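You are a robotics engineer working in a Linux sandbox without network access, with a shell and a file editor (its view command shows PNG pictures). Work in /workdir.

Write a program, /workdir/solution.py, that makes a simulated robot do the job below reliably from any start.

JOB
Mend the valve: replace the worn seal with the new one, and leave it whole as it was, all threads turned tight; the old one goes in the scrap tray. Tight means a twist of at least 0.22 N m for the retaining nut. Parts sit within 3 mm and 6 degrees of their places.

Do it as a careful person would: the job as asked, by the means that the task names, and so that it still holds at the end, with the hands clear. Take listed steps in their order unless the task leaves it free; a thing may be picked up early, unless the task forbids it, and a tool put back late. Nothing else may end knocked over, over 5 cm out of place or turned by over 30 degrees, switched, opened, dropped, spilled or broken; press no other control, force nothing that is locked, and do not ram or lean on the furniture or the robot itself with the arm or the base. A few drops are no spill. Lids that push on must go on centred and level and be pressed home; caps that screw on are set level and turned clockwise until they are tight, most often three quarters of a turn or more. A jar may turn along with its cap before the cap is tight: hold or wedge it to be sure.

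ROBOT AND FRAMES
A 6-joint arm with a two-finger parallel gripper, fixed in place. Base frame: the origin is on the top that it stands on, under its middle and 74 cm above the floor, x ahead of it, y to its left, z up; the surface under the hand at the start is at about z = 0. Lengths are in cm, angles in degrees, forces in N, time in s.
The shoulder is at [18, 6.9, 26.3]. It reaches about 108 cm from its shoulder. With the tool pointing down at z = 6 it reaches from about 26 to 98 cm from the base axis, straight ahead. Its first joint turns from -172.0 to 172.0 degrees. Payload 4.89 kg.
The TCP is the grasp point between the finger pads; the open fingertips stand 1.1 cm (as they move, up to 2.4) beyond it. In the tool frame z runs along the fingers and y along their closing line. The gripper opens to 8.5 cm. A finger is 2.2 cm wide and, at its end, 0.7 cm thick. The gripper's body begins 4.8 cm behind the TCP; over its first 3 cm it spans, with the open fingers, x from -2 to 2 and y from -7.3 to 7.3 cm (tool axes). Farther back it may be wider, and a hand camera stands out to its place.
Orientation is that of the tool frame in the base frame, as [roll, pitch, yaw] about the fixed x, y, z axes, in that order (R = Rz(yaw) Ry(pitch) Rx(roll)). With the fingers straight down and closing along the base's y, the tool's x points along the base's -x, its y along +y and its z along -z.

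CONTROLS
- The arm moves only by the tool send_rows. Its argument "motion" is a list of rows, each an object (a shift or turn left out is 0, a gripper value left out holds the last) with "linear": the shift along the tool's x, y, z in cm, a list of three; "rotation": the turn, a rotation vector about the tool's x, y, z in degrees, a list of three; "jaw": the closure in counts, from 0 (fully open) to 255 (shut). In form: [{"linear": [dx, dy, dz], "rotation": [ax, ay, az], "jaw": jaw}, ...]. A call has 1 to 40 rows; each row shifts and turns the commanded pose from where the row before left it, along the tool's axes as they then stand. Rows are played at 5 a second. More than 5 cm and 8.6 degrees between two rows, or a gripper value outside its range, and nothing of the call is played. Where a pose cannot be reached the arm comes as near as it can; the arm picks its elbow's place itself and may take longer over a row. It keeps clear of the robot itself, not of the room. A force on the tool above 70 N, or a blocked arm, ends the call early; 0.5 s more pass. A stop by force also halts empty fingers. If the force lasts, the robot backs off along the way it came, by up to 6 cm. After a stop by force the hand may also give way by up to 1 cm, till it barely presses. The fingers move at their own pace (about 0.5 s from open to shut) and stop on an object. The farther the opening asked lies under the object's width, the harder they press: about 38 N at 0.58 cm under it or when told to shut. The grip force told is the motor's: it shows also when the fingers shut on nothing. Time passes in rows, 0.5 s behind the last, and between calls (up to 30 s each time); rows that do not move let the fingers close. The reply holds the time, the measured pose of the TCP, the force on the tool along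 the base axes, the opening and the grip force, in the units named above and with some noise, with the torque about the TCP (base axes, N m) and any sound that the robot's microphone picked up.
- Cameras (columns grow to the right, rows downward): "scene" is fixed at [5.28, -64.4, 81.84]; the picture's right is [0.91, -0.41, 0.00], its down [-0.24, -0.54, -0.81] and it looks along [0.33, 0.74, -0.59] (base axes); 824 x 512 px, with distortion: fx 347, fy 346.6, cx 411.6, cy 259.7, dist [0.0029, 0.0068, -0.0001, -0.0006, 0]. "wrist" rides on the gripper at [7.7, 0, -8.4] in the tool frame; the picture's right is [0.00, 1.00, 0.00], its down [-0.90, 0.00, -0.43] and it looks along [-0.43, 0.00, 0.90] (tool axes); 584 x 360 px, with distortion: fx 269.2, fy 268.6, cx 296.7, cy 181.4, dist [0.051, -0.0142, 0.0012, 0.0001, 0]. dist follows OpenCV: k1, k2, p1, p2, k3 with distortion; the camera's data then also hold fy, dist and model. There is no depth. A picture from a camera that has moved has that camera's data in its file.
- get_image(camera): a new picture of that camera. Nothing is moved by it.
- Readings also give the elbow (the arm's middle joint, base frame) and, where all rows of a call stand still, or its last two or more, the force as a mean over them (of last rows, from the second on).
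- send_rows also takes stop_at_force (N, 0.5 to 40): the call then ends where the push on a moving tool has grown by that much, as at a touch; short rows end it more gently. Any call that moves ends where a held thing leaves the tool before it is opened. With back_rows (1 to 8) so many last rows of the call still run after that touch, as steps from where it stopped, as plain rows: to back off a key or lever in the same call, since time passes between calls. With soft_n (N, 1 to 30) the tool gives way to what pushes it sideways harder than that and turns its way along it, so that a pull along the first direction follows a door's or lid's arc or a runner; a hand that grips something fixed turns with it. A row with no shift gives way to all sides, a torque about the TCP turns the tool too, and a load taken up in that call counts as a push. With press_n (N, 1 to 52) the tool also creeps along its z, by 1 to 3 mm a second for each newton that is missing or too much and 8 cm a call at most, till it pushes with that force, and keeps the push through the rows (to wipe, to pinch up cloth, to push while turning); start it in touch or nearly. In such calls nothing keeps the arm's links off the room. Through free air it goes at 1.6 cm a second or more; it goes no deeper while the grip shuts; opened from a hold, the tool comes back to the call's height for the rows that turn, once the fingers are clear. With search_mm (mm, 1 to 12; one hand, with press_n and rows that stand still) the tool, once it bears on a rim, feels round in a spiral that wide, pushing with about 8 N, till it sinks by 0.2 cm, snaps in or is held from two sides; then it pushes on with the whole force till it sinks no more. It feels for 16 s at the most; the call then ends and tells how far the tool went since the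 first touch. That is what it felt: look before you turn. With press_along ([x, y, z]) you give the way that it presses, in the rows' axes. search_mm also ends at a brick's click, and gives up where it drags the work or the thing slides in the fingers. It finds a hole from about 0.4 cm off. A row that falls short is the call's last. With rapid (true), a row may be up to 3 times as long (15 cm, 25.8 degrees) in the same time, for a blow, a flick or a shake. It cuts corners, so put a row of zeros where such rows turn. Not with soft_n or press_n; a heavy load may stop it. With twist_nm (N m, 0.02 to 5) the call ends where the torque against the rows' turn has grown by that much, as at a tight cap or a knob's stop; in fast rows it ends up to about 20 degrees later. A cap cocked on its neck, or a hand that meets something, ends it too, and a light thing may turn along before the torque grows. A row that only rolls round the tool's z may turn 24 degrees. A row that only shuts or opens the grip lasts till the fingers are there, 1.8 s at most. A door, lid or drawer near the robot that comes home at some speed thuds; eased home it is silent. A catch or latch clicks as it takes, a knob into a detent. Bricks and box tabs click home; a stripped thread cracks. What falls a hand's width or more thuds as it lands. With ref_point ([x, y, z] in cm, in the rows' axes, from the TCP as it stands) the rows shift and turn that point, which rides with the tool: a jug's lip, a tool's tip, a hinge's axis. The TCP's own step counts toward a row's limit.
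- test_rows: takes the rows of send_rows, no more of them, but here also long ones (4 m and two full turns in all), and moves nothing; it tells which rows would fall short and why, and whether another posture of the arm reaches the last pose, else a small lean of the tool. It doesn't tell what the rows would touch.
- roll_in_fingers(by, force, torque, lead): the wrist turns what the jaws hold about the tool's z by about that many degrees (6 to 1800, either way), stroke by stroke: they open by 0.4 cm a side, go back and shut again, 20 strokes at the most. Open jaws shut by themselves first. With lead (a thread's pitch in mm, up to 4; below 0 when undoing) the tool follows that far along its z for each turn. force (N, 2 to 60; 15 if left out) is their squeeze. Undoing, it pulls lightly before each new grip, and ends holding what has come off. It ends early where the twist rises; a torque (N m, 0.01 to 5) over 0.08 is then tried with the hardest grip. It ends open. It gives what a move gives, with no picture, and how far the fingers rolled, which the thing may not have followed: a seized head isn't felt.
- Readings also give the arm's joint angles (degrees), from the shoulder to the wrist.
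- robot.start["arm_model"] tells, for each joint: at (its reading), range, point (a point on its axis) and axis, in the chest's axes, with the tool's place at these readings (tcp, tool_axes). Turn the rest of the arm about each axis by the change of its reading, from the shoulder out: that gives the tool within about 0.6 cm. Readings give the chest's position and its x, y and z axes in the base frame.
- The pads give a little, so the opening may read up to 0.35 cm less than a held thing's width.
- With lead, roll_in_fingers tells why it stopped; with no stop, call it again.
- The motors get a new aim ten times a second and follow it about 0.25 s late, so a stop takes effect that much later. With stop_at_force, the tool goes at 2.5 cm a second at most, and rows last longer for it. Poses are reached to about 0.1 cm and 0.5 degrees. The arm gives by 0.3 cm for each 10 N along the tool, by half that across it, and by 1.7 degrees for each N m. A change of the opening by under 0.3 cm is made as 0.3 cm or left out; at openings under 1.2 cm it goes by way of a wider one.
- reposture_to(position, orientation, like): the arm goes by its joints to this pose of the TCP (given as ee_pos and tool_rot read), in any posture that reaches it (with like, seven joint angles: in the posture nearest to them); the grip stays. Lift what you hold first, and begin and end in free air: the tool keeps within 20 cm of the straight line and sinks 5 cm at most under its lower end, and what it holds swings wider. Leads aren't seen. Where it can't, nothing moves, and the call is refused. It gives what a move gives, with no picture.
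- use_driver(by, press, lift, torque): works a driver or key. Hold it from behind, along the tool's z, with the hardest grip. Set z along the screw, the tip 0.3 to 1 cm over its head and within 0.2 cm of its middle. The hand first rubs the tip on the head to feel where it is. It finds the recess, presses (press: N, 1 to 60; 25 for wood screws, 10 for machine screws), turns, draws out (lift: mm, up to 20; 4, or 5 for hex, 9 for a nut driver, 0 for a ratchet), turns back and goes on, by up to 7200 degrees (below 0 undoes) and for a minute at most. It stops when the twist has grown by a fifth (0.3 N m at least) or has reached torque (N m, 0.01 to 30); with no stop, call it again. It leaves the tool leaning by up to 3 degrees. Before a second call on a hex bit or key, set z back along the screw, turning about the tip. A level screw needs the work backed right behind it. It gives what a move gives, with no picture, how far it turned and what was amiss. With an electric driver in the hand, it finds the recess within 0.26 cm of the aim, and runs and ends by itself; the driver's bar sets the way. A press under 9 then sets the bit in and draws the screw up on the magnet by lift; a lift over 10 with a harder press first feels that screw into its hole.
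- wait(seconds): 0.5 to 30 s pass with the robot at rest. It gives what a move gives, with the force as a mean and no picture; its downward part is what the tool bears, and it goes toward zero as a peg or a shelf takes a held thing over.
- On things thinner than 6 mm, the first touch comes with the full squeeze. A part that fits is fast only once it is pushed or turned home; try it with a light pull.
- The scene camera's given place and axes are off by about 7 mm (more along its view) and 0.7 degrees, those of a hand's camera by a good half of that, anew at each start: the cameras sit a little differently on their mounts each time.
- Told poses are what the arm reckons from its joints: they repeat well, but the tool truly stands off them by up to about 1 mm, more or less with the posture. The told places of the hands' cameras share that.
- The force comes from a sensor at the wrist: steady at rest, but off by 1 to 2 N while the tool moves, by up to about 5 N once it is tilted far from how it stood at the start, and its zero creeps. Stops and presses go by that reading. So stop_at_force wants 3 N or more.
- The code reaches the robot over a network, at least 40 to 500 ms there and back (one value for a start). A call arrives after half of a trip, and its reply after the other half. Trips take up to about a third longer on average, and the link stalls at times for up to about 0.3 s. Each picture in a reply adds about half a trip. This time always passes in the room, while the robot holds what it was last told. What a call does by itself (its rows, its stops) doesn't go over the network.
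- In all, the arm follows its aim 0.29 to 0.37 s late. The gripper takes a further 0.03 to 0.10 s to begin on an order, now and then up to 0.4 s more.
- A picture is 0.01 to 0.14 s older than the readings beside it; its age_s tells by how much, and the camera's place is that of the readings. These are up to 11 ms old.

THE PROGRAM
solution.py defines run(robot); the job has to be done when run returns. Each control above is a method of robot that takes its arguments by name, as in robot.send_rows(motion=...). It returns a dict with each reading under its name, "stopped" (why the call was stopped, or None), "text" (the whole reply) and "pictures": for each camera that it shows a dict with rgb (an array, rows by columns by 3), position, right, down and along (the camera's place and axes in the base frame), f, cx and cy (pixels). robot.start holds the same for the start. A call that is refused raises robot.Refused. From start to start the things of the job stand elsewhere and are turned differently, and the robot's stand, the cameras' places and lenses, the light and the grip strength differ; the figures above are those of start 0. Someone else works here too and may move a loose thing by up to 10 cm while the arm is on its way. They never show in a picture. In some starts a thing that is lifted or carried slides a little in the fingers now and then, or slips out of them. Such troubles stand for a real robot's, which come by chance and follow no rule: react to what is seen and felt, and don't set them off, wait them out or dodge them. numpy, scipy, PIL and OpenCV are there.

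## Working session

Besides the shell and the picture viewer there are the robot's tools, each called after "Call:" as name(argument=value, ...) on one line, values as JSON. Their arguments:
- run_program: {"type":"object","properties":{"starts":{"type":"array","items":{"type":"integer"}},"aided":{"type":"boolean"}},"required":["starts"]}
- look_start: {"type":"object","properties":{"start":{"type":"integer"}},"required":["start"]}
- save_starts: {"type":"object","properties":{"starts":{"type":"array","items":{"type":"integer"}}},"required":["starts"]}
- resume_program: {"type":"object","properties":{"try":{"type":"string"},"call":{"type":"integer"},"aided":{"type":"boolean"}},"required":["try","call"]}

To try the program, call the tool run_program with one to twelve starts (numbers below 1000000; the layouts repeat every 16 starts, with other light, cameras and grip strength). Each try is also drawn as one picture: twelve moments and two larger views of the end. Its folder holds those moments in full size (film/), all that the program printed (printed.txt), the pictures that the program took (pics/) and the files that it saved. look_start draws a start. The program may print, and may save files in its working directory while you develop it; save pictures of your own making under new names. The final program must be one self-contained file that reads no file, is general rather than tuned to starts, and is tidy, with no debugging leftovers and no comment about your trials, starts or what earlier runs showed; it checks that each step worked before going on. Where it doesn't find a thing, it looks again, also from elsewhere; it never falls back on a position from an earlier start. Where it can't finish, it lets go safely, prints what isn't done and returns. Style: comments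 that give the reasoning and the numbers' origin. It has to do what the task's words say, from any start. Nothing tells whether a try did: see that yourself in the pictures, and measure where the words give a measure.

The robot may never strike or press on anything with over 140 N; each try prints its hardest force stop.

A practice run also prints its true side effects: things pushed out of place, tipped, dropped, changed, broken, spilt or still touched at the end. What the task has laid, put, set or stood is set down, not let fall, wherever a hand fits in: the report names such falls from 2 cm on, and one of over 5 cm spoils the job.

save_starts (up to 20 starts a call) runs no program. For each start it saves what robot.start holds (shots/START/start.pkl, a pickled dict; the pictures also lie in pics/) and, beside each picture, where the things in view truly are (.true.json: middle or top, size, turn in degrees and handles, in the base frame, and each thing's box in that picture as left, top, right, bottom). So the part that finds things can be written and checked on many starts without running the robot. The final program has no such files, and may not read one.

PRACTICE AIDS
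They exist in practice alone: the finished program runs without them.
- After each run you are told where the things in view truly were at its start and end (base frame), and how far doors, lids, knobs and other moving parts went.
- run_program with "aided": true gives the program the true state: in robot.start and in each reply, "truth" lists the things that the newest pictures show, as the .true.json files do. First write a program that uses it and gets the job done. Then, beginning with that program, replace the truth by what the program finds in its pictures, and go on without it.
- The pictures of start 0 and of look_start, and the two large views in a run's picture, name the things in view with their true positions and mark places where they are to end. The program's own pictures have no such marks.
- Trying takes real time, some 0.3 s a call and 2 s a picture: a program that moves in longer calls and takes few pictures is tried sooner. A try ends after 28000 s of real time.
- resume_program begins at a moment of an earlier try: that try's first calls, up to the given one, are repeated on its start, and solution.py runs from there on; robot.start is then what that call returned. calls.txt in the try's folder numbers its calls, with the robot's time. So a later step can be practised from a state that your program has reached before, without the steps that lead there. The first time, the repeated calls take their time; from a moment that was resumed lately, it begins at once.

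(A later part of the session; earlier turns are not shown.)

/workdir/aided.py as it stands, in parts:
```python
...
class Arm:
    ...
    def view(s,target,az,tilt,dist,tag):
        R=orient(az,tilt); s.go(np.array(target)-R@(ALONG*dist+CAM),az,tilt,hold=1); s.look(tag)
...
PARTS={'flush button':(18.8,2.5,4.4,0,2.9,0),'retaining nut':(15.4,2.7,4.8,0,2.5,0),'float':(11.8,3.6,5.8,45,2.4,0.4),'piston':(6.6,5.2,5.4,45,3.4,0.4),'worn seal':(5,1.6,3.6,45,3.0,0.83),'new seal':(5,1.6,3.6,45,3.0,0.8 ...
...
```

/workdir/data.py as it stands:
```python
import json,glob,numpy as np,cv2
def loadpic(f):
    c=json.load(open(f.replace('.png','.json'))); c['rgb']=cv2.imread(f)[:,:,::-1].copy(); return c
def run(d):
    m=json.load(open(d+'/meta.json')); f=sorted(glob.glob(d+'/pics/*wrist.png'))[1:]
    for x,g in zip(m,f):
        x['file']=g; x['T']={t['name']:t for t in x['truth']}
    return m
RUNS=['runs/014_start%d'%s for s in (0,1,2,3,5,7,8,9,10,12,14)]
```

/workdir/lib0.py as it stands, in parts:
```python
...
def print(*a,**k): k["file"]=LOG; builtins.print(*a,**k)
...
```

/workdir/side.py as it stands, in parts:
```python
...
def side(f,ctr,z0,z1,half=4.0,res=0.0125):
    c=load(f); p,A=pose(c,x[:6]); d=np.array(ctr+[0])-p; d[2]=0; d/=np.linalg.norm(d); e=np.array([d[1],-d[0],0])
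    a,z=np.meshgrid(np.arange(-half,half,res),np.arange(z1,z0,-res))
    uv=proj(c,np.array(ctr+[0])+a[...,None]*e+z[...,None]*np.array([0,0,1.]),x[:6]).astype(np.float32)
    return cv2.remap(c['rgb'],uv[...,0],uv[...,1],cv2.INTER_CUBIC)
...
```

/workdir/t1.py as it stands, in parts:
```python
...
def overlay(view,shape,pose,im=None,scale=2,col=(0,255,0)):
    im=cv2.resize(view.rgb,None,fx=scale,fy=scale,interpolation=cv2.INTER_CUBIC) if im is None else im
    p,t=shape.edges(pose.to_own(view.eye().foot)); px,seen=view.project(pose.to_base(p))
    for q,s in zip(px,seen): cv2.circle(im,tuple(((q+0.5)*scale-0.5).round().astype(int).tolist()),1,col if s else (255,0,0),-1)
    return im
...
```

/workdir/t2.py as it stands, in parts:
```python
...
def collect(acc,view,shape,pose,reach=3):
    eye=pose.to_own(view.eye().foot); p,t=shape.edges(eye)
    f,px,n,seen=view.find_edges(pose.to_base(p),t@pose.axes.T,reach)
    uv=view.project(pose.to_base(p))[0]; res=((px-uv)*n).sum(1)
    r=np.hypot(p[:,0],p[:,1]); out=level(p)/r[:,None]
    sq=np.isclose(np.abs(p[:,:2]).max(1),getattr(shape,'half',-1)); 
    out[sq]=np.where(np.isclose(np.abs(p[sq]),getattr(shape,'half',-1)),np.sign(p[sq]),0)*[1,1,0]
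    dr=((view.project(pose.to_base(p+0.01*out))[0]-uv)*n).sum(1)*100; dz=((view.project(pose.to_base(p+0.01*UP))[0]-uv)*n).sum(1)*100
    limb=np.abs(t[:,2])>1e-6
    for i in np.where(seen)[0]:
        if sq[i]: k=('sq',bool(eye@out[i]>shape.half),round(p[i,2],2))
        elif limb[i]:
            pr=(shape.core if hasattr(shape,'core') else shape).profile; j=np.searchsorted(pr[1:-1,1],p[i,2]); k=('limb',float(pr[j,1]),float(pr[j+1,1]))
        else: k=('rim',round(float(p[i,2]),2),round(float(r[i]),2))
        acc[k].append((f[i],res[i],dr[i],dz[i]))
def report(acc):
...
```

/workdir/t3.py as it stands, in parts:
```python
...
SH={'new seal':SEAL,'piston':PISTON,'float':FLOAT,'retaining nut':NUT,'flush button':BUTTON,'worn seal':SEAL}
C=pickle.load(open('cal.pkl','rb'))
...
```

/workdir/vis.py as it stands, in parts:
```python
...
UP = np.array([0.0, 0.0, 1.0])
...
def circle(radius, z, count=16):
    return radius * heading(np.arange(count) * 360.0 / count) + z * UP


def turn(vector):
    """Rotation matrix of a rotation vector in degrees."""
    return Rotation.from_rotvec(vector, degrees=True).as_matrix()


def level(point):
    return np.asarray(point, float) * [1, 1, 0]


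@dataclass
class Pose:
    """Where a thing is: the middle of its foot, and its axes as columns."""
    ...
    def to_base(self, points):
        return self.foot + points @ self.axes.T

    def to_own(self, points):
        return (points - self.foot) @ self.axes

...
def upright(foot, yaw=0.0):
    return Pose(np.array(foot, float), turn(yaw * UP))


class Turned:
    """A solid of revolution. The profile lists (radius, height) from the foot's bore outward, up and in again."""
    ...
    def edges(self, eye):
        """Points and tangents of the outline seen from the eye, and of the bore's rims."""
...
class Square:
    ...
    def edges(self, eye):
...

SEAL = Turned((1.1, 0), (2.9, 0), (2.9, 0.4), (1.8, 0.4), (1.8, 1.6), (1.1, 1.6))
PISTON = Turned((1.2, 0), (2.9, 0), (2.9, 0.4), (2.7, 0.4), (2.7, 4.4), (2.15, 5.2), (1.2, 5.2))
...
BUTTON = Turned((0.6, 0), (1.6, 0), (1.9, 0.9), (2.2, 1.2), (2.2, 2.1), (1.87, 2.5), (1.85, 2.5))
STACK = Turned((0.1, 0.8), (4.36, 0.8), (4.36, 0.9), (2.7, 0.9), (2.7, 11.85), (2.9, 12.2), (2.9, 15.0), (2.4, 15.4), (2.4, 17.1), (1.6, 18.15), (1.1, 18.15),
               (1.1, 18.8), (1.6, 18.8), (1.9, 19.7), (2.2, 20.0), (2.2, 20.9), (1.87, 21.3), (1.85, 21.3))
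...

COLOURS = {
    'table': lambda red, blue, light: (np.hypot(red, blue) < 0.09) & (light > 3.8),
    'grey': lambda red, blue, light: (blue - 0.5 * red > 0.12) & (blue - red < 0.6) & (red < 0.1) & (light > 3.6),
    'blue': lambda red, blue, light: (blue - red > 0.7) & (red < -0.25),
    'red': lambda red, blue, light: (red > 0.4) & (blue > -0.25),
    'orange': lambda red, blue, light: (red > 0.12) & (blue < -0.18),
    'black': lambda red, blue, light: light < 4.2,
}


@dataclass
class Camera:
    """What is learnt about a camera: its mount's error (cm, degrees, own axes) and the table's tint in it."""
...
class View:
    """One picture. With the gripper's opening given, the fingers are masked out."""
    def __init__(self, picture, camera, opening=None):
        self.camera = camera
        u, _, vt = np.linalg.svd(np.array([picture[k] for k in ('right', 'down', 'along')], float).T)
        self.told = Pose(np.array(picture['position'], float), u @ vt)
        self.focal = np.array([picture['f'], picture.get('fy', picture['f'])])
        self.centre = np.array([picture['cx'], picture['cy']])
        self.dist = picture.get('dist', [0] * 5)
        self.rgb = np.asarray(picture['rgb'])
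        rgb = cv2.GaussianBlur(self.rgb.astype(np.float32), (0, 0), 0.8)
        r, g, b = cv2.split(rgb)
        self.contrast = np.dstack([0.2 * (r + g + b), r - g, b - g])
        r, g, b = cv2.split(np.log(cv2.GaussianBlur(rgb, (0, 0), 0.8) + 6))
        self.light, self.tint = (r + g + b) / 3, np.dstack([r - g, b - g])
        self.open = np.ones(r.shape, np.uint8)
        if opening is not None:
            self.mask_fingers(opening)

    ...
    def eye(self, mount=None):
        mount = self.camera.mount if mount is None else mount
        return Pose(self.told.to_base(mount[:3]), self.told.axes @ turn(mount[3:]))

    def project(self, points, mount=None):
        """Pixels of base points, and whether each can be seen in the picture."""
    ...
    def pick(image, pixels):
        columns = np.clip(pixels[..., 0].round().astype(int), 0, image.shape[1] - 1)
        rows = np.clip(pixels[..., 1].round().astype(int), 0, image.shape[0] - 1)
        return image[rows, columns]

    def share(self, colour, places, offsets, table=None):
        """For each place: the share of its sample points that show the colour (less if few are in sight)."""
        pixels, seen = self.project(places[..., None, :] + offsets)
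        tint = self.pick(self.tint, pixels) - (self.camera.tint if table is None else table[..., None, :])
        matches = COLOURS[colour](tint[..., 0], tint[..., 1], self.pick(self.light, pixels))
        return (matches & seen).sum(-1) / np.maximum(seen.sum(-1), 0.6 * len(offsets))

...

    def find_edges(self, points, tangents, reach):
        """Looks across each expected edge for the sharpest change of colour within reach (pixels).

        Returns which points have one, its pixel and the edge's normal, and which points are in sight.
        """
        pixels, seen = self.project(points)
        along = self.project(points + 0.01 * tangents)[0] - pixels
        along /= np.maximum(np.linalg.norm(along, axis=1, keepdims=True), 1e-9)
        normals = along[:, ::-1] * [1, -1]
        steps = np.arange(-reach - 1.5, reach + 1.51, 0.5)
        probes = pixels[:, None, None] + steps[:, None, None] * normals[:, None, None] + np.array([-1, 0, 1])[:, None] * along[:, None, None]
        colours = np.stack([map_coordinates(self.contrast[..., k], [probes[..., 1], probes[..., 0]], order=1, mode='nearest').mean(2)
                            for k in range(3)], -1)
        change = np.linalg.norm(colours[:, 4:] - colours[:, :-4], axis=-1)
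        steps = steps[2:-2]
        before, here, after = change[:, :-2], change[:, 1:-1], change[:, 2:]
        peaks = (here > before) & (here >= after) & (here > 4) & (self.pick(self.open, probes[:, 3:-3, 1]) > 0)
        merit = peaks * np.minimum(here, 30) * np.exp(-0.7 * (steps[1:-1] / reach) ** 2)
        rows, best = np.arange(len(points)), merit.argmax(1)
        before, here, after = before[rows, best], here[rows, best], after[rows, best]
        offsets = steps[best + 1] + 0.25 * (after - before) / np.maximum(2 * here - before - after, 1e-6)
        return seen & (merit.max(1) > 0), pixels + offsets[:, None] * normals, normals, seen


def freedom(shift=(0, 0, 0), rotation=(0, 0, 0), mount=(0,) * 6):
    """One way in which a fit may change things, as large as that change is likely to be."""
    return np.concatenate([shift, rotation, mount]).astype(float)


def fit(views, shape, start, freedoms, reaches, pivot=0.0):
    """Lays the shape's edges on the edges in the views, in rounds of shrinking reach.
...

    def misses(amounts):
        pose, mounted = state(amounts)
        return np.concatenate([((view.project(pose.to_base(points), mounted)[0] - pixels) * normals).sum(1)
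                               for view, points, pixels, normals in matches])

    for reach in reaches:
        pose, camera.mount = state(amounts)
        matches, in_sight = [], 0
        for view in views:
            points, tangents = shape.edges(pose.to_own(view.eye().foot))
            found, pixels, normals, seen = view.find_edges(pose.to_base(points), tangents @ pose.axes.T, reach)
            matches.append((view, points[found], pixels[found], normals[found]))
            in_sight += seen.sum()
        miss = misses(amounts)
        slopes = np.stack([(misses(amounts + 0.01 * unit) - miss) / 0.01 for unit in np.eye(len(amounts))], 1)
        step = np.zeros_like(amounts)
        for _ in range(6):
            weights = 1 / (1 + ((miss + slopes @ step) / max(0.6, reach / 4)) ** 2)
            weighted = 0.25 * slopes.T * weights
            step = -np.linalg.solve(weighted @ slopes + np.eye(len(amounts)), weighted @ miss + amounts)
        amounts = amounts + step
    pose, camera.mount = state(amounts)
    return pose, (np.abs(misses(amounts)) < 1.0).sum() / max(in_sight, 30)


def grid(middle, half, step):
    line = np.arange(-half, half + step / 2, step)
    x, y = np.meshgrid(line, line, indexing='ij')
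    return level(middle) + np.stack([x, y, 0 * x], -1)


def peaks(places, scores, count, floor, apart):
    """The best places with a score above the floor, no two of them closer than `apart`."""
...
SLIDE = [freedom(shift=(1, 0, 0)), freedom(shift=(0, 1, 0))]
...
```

View /workdir/v/a.png

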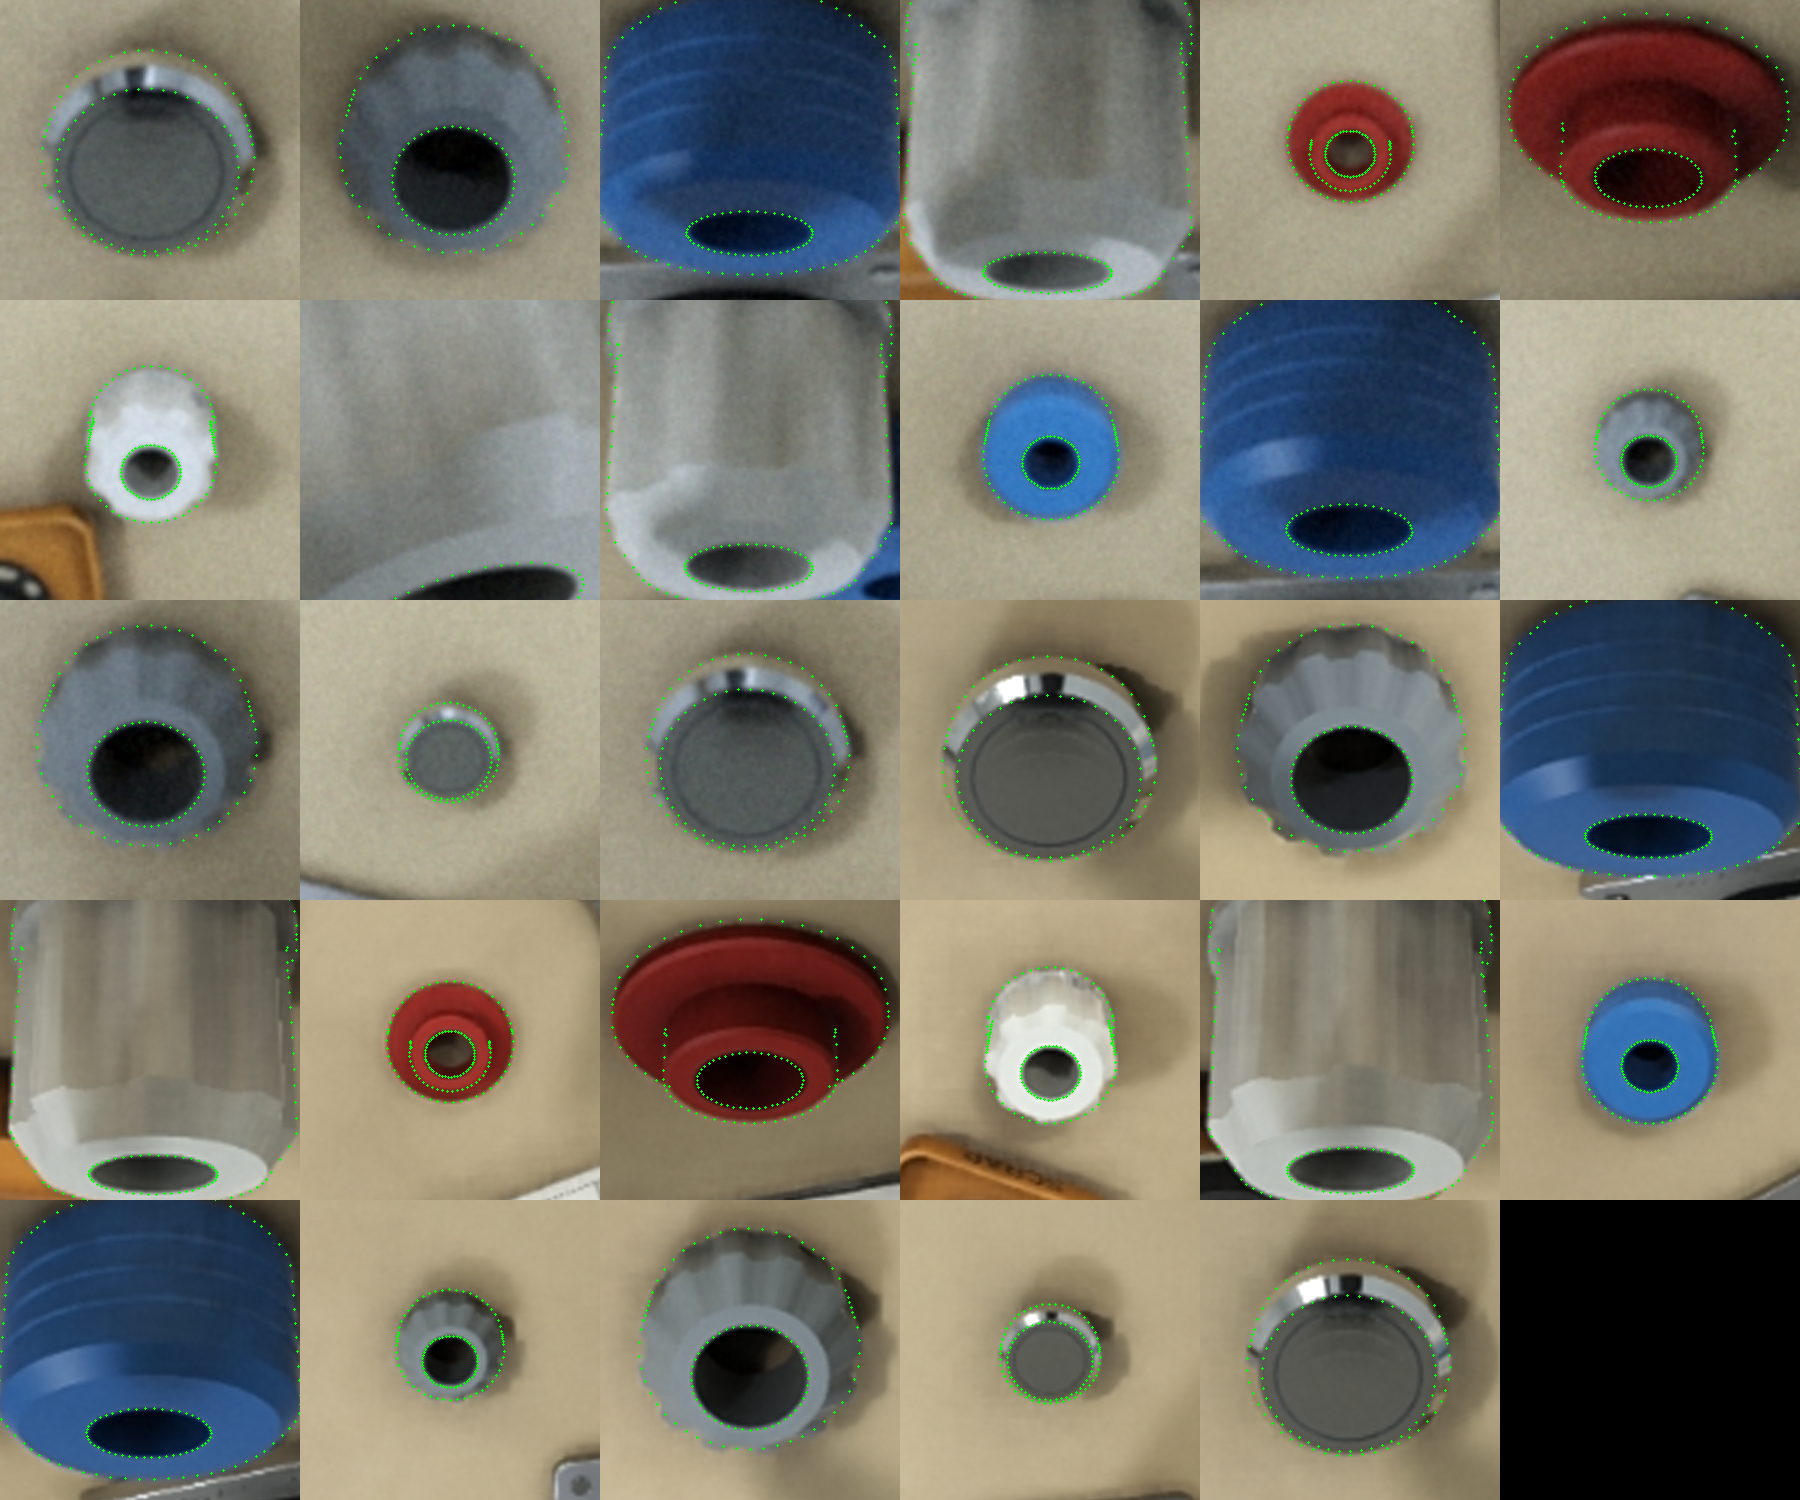

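```bash
cd /workdir; python3 - <<'E'
s=open('vis.py').read()
a=s.index("SEAL = Turned"); b=s.index("STACK = Turned")
s=s[:a]+'''SEAL = Turned((1.12, 0), (2.85, 0.03), (2.86, 0.42), (1.77, 0.42), (1.77, 1.6), (1.12, 1.6))
PISTON = Turned((1.14, 0), (2.9, 0), (2.9, 0.5), (2.72, 0.5), (2.7, 4.3), (2.1, 5.2), (1.14, 5.2))
FLOAT = Turned((1.14, 0), (2.6, 0), (2.9, 0.3), (2.9, 3.2), (2.5, 3.6), (1.14, 3.6))
NUT = Turned((1.15, 0), (2.38, 0), (2.4, 1.5), (1.6, 2.66), (1.15, 2.66))
BUTTON = Turned((0.6, 0), (1.6, 0), (1.9, 0.9), (2.17, 1.05), (2.2, 2.0), (1.9, 2.5), (1.88, 2.5))
'''+s[b:]
s=s.replace('''    'black': lambda red, blue, light: light < 4.2,
''','''    'black': lambda red, blue, light: light < 4.2,
    'plain': lambda red, blue, light: (np.hypot(red, blue) > 0.09) & (np.abs(blue - red) < 0.6),
''')
s=s.replace('''        return seen & (merit.max(1) > 0), pixels + offsets[:, None] * normals, normals, seen''','''        return seen * (merit.max(1) > 0) * np.minimum(here / 15, 1), pixels + offsets[:, None] * normals, normals, seen''')
s=s.replace('''        matches, in_sight = [], 0
''','''        matches, strengths, in_sight = [], [], 0
''').replace('''            found, pixels, normals, seen = view.find_edges(pose.to_base(points), tangents @ pose.axes.T, reach)
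''','''            strength, pixels, normals, seen = view.find_edges(pose.to_base(points), tangents @ pose.axes.T, reach)
            found = strength > 0
            strengths.append(strength[found])
''').replace('''(np.abs(misses(amounts)) < 1.0).sum() / max(in_sight, 30)''','''np.concatenate(strengths) @ np.exp(-0.5 * misses(amounts) ** 2) / max(in_sight, 30)''')
s+='''

def body_points(shape):
    """Points inside a part's wall: they fall within its outline from any side."""
    radii, heights = shape.profile[1:-1].T
    return np.vstack([circle(0.5 * (np.interp(z, heights, radii) + 1.2), z, 12) for z in np.array([0.2, 0.6, 0.9]) * shape.height])


def spot(view, shape, colour, middle, half):
    places = grid(middle, half, 0.4)
    inside = view.share(colour, places, circle(1.6, 0.7 * shape.height, 12))
    places, inside = places[inside > 0.3], inside[inside > 0.3]
    if not len(places):
        return []
    scores = inside + view.share(colour, places, circle(2.2, 0.6 * shape.height, 12)) - 2 * view.share(colour, places, circle(4.5, 0.5 * shape.height))
    out = []
    for score, place in peaks(places, scores, 6, 0.2, 3):
        pixel = np.linalg.norm(view.eye().foot - place) / view.focal[0]
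        pose, support = fit([view], shape, upright(place), SLIDE, np.maximum(np.array([1.0, 0.5, 0.25, 0]) / pixel, 2.5))
        out.append((support, view.share(colour, pose.foot, body_points(shape)), score, pose))
    return sorted(out, key=lambda o: -o[0])
'''
open('vis.py','w').write(s)
E
sed -i 's/acc\[k\].append((f\[i\]/acc[k].append((f[i]>0/' t2.py; python3 t1.py | cut -c1-70 | head -3
cat > t4.py <<'E'
from t3 import *
COL={'new seal':'red','piston':'plain','float':'blue','retaining nut':'plain','flush button':'plain','worn seal':'black'}
R=defaultdict(list);W=defaultdict(list)
t0=time.time()
for d in RUNS:
    if d.endswith('7'): continue
    cam=Camera(*C[d])
    for x in run(d):
        if not x['tag'].startswith(('find','over')): continue
        v=View(loadpic(x['file']),cam,x['w'])
        for k,t in x['T'].items():
            if k not in SH or t['foot_top_z'][0]>0.1: continue
            P=level(t['centre'])
            if not v.project(P+circle(3,1))[1].all() or np.linalg.norm(v.eye().foot-P)>(50 if x['tag']!='over' else 80): continue
            o=spot(v,SH[k],COL[k],P,25); good=[q for q in o if np.linalg.norm(q[3].foot-P)<0.6]; bad=[q for q in o if np.linalg.norm(q[3].foot-P)>=0.6]
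            if not good: print('MISS',d,x['file'][-13:],k,[(np.round(q[:3],2),(q[3].foot-P).round(1)) for q in o[:2]]); continue
            R[k].append(good[0][:3])
            if bad:
                q=bad[0]; near=[n for n,u in x['T'].items() if np.linalg.norm(level(u.get('centre',u.get('top')))-q[3].foot)<2]
                W[k].append((*np.round(q[:3],2).tolist(),round(float(good[0][0]),2),near))
for k in R: print(k,len(R[k]),'min',np.min(R[k],0).round(2),'med',np.median(R[k],0).round(2),'\n   wrong',sorted(W[k])[::-1][:6])
print(time.time()-t0)
E
python3 t4.py
```

```text
start0 [(0.44, [0.8, -0.4])] 0.75 0.76 [ 0.055 -0.004] 45.1 [-0.04 -0.
start1 [(0.59, [-0.6, -0.6])] 0.8 0.79 [ 0.03 -0.01] -0.1 [ 0.54 -0.18
start2 [(0.41, [-0.6, -0.6])] 0.72 0.73 [ 0.043 -0.047] 90.0 [-0.1   0
MISS runs/014_start0 123_wrist.png flush button [(array([0.42, 1.  , 2.  ]), array([ -7. , -10.7,   0. ])), (array([0.41, 0.83, 1.46]), array([18.2,  2.4,  0. ]))]
MISS runs/014_start8 189_wrist.png flush button [(array([0.56, 0.83, 1.25]), array([23.4, 13.1,  0. ])), (array([0.48, 0.97, 2.  ]), array([  1.4, -12.3,   0. ]))]
MISS runs/014_start10 004_wrist.png new seal []
MISS runs/014_start12 185_wrist.png flush button [(array([0.46, 0.94, 2.  ]), array([  1.3, -12.3,   0. ])), (array([0.39, 1.  , 1.12]), array([10.9, -6. ,  0. ]))]
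new seal 32 min [0.45 0.44 0.92] med [0.77 1.   2.  ] 
   wrong [(0.36, 0.61, 0.54, 0.77, ['new seal']), (0.36, 0.44, 0.38, 0.75, []), (0.34, 0.5, 0.29, 0.82, []), (0.34, 0.19, 0.42, 0.92, []), (0.32, 0.5, 0.29, 0.74, []), (0.32, 0.47, 0.29, 0.71, [])]
retaining nut 14 min [0.85 1.   1.92] med [0.91 1.   2.  ] 
   wrong [(0.48, 0.56, 1.18, 0.92, []), (0.41, 0.78, 1.5, 0.97, ['flush button']), (0.38, 1.0, 1.29, 0.91, []), (0.38, 0.83, 1.58, 0.94, ['flush button']), (0.38, 0.6, 1.25, 0.91, ['flush button']), (0.37, 0.83, 1.67, 0.88, ['flush button'])]
piston 6 min [0.78 1.   2.  ] med [0.85 1.   2.  ] 
   wrong [(0.47, 0.54, 1.48, 0.78, ['worn seal', 'valve scrap', 'scrap tray']), (0.42, 0.93, 1.4, 0.85, []), (0.35, 0.64, 1.67, 0.87, ['worn seal', 'valve scrap', 'scrap tray']), (0.31, 0.92, 1.38, 0.86, []), (0.31, 0.89, 1.42, 0.84, []), (0.3, 0.89, 1.38, 0.85, [])]
float 9 min [0.91 1.   2.  ] med [0.94 1.   2.  ] 
   wrong [(0.32, 0.78, 0.79, 0.97, ['float']), (0.26, 0.61, 0.83, 0.94, []), (0.24, 0.72, 0.71, 0.94, ['float']), (0.23, 0.75, 0.62, 0.93, ['float']), (0.22, 0.58, 0.5, 0.97, ['float']), (0.2, 0.78, 0.83, 0.91, ['float'])]
flush button 9 min [0.63 0.58 1.17] med [0.69 0.78 1.33] 
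   wrong [(0.53, 0.69, 1.53, 0.72, []), (0.46, 0.97, 2.0, 0.69, ['retaining nut']), (0.45, 1.0, 2.0, 0.63, ['retaining nut']), (0.45, 0.97, 1.83, 0.69, ['retaining nut']), (0.43, 1.0, 1.25, 0.75, []), (0.37, 1.0, 1.12, 0.72, [])]
6.877566814422607
```

```bash
cd /workdir; cat > t5.py <<'E'
from t3 import *
ims=[]
for d,f,k in (('runs/014_start0','123','flush button'),('runs/014_start8','189','flush button'),('runs/014_start12','185','flush button'),('runs/014_start10','004','new seal')):
    cam=Camera(*C[d]); x=[x for x in run(d) if f in x['file'][-13:]]
    x=[x for x in run(d) if x['tag'].startswith(('find','over')) and x['file'][-13:-10]==f][0]
    v=View(loadpic(x['file']),cam,x['w']); P=level(x['T'][k]['centre'])
    c=(v.project(P+UP)[0]).astype(int); im=np.pad(v.rgb,((40,40),(40,40),(0,0)))[c[1]:c[1]+80,c[0]:c[0]+80]
    t=v.tint-cam.tint; m=np.pad(COLOURS['plain'](t[...,0],t[...,1],v.light),40)[c[1]:c[1]+80,c[0]:c[0]+80]
    ims.append(cv2.resize(np.vstack([im,np.dstack([m*255]*3).astype(np.uint8)]),None,fx=3,fy=3))
cv2.imwrite('v/a.png',np.hstack(ims)[:,:,::-1])
E
python3 t5.py
```

```text
(no output)
```

View /workdir/v/a.png

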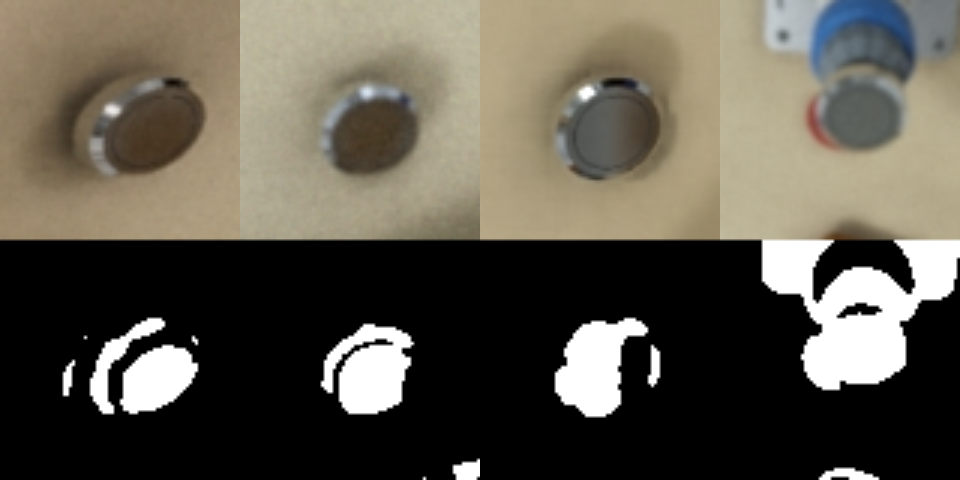

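```bash
cd /workdir; python3 - <<'E'
s=open('vis.py').read()
s=s.replace('''        self.light, self.tint = (r + g + b) / 3, np.dstack([r - g, b - g])
''','''        self.tint = np.dstack([r - g, b - g])
        # Brightness against the surroundings: shadows are soft and wide, so they hardly count.
        light = (r + g + b) / 3
        self.light = light - cv2.medianBlur((light * 40).astype(np.uint8), 75) / 40
        self.dark = light < 3.8
''')
a=s.index("COLOURS = {"); b=s.index("@dataclass\nclass Camera")
s=s[:a]+'''COLOURS = {
    'table': lambda red, blue, light: (np.hypot(red, blue) < 0.09) & (light > -0.7),
    'grey': lambda red, blue, light: (blue - 0.5 * red > 0.12) & (blue - red < 0.6) & (red < 0.1),
    'blue': lambda red, blue, light: (blue - red > 0.7) & (red < -0.25),
    'red': lambda red, blue, light: (red > 0.4) & (blue > -0.25),
    'orange': lambda red, blue, light: (red > 0.12) & (blue < -0.18),
    'black': lambda red, blue, light: (light < -0.7) & (np.hypot(red, blue) < 0.4),
    'plain': lambda red, blue, light: ((np.hypot(red, blue) > 0.09) | (np.abs(light) > 0.35)) & (np.abs(blue - red) < 0.6),
}


'''+s[b:]
s=s.replace("        self.dark = light < 3.8\n","")
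s=s.replace('''    def find_edges(self''','''    def normals(self, points, tangents):
        """Pixels of edge points, the edge's normal in the picture at each, and which are in sight."""
        pixels, seen = self.project(points)
        along = self.project(points + 0.01 * tangents)[0] - pixels
        return pixels, along[:, ::-1] * [1, -1] / np.maximum(np.linalg.norm(along, axis=1, keepdims=True), 1e-9), seen

    def sharpness(self, shape, pose, shifts):
        """How sharply the colour changes across the shape's edges (0 to 1), for each shift of the pose."""
        points, tangents = shape.edges(pose.to_own(self.eye().foot))
        points = pose.to_base(points)
        _, normals, _ = self.normals(points, tangents @ pose.axes.T)
        pixels, seen = self.project(points + shifts[:, None])
        change = np.linalg.norm(self.pick(self.contrast, pixels + 1.5 * normals) - self.pick(self.contrast, pixels - 1.5 * normals), axis=-1)
        return (np.minimum(change / 20, 1) * seen).sum(1) / np.maximum(seen.sum(1), max(0.6 * len(points), 1))

    def find_edges(self''')
s=s.replace('''        pixels, seen = self.project(points)
        along = self.project(points + 0.01 * tangents)[0] - pixels
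        along /= np.maximum(np.linalg.norm(along, axis=1, keepdims=True), 1e-9)
        normals = along[:, ::-1] * [1, -1]
''','''        pixels, normals, seen = self.normals(points, tangents)
        along = normals[:, ::-1] * [1, -1]
''')
a=s.index("    for score, place in peaks(places, scores, 6")
s=s[:a]+'''    shifts = grid([0, 0, 0], 1.4, 0.2).reshape(-1, 3)
    for score, place in peaks(places, scores, 10, 0.2, 3):
        place = place + shifts[view.sharpness(shape, upright(place), shifts).argmax()]
        pose, support = fit([view], shape, upright(place), SLIDE, (4, 2.5, 2))
        out.append((support, view.share(colour, pose.foot, body_points(shape)), score, pose))
    return sorted(out, key=lambda o: -o[0])
'''
open('vis.py','w').write(s)
E
python3 t1.py | cut -c1-70 | head -3; python3 t4.py | cut -c1-330
cat > t6.py <<'E'
from t3 import *
from aided import PARTS
rng=np.random.default_rng(0); E=defaultdict(list); ims=[]
def inhand(v,shape,start,R):
    fr=[freedom(shift=0.6*R[:,0]),freedom(shift=0.6*R[:,2]),freedom(shift=0.08*R[:,1]),freedom(rotation=8*R[:,1]),freedom(rotation=1*np.cross(R[:,1],UP))]
    return fit([v],shape,start,fr,(14,10,6,4,2.5,2.5),pivot=shape.height/2)
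for d in RUNS:
    if d.endswith('7'): continue
    cam=Camera(*C[d])
    for x in run(d):
        k=x['held']
        if not x['tag'].startswith(('lifted','hand','grip','above')) or k=='worn seal' or x['w']<1 or k not in x['T']: continue
        t=x['T'][k]; c=np.array(t['centre'])
        if np.linalg.norm(c-x['ee'])>4: continue
        v=View(loadpic(x['file']),cam,x['w']); R=Rotation.from_euler('xyz',x['rot'],degrees=True).as_matrix(); sh=SH[k]
        for j in range(3):
            a=(0,1,1)[j]; A=turn(R[:,1]*rng.uniform(-8,8)*a); st=Pose(c+a*(R[:,0]*rng.uniform(-.5,.5)+R[:,2]*rng.uniform(-.5,.5))-A[:,2]*sh.height/2,A)
            pose,s=inhand(v,sh,st,R); e=pose.to_base(UP*sh.height/2)-c
            E[k,j>0].append([np.hypot(*e[:2]),abs(e[2]),abs(pose.lean-t['tilt']),s])
            if j==0 and d.endswith(('t8','10')) and x['tag'][:5] in('above',): ims.append(overlay(v,sh,pose)[260:700,400:800])
for k in sorted(E): e=np.array(E[k]); print(k,len(e),'med',np.median(e,0).round(2),'max',e.max(0).round(2),'minsup',e[:,3].min().round(2))
cv2.imwrite('v/a.png',np.vstack([np.hstack(ims[i:i+5]) for i in range(0,10,5)])[:,:,::-1])
E
python3 t6.py; rm -f log.txt
```

```text
start0 [(0.44, [0.8, -0.4])] 0.75 0.76 [ 0.055 -0.004] 45.1 [-0.04 -0.
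start1 [(0.59, [-0.6, -0.6])] 0.8 0.79 [ 0.03 -0.01] -0.1 [ 0.54 -0.18
start2 [(0.41, [-0.6, -0.6])] 0.72 0.73 [ 0.043 -0.047] 90.0 [-0.1   0
MISS runs/014_start10 004_wrist.png new seal []
new seal 32 min [0.39 0.53 0.29] med [0.78 1.   2.  ] 
   wrong [(0.49, 1.0, 0.46, 0.78, ['new seal']), (0.48, 0.89, 0.46, 0.75, ['new seal']), (0.46, 1.0, 0.46, 0.8, ['new seal']), (0.46, 0.97, 0.46, 0.83, ['new seal']), (0.45, 0.97, 0.38, 0.74, ['new seal']), (0.45, 0.94, 0.29, 0.71, ['new seal'])]
retaining nut 14 min [0.85 1.   2.  ] med [0.91 1.   2.  ] 
   wrong [(0.67, 0.83, 1.25, 0.9, []), (0.54, 1.0, 2.0, 0.88, ['piston']), (0.5, 1.0, 2.0, 0.94, ['piston']), (0.5, 1.0, 2.0, 0.87, ['piston']), (0.49, 1.0, 1.88, 0.85, ['piston']), (0.47, 1.0, 1.88, 0.94, ['piston'])]
flush button 12 min [0.64 0.78 1.42] med [0.69 0.97 1.67] 
   wrong [(0.67, 0.97, 0.97, 0.76, []), (0.58, 1.0, 2.0, 0.69, ['retaining nut']), (0.58, 1.0, 1.17, 0.65, []), (0.57, 0.83, 1.25, 0.72, []), (0.52, 1.0, 2.0, 0.67, ['retaining nut']), (0.51, 1.0, 2.0, 0.69, ['retaining nut'])]
piston 6 min [0.78 1.   1.79] med [0.85 1.   2.  ] 
   wrong [(0.41, 0.93, 1.4, 0.85, []), (0.41, 0.73, 1.7, 0.78, []), (0.39, 0.67, 1.83, 0.87, []), (0.36, 0.5, 1.71, 0.85, []), (0.34, 0.97, 1.12, 0.83, []), (0.31, 0.92, 1.38, 0.86, [])]
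float 9 min [0.91 1.   2.  ] med [0.94 1.   2.  ] 
   wrong [(0.33, 0.94, 0.71, 0.97, ['float']), (0.31, 0.86, 0.79, 0.97, ['float']), (0.29, 0.92, 0.71, 0.94, ['float']), (0.26, 0.92, 0.62, 0.93, ['float']), (0.23, 0.56, 0.46, 0.93, ['float']), (0.22, 0.56, 0.5, 0.98, [])]
9.606298208236694
('float', False) 20 med [0.08 0.06 0.41 0.91] max [0.7  0.17 2.44 0.96] minsup 0.57
('float', True) 40 med [0.09 0.06 0.48 0.92] max [ 0.71  0.61 12.24  0.96] minsup 0.13
('flush button', False) 28 med [0.14 0.07 1.39 0.78] max [0.55 0.47 2.54 0.87] minsup 0.48
('flush button', True) 56 med [0.15 0.07 1.41 0.72] max [ 0.87  0.91 18.95  0.87] minsup 0.42
('new seal', False) 10 med [0.21 0.07 0.85 0.42] max [1.05 0.19 6.62 0.56] minsup 0.26
('new seal', True) 20 med [0.7  0.2  6.32 0.51] max [1.32 0.49 8.89 0.67] minsup 0.33
('piston', False) 20 med [0.06 0.05 0.25 0.74] max [0.14 0.11 0.65 0.85] minsup 0.67
('piston', True) 40 med [0.1  0.07 0.46 0.68] max [ 1.58  0.74 20.99  0.85] minsup 0.24
('retaining nut', False) 23 med [0.05 0.08 0.77 0.78] max [0.12 0.16 1.45 0.89] minsup 0.64
('retaining nut', True) 46 med [0.05 0.07 0.73 0.78] max [0.12 0.17 1.51 0.89] minsup 0.64
```

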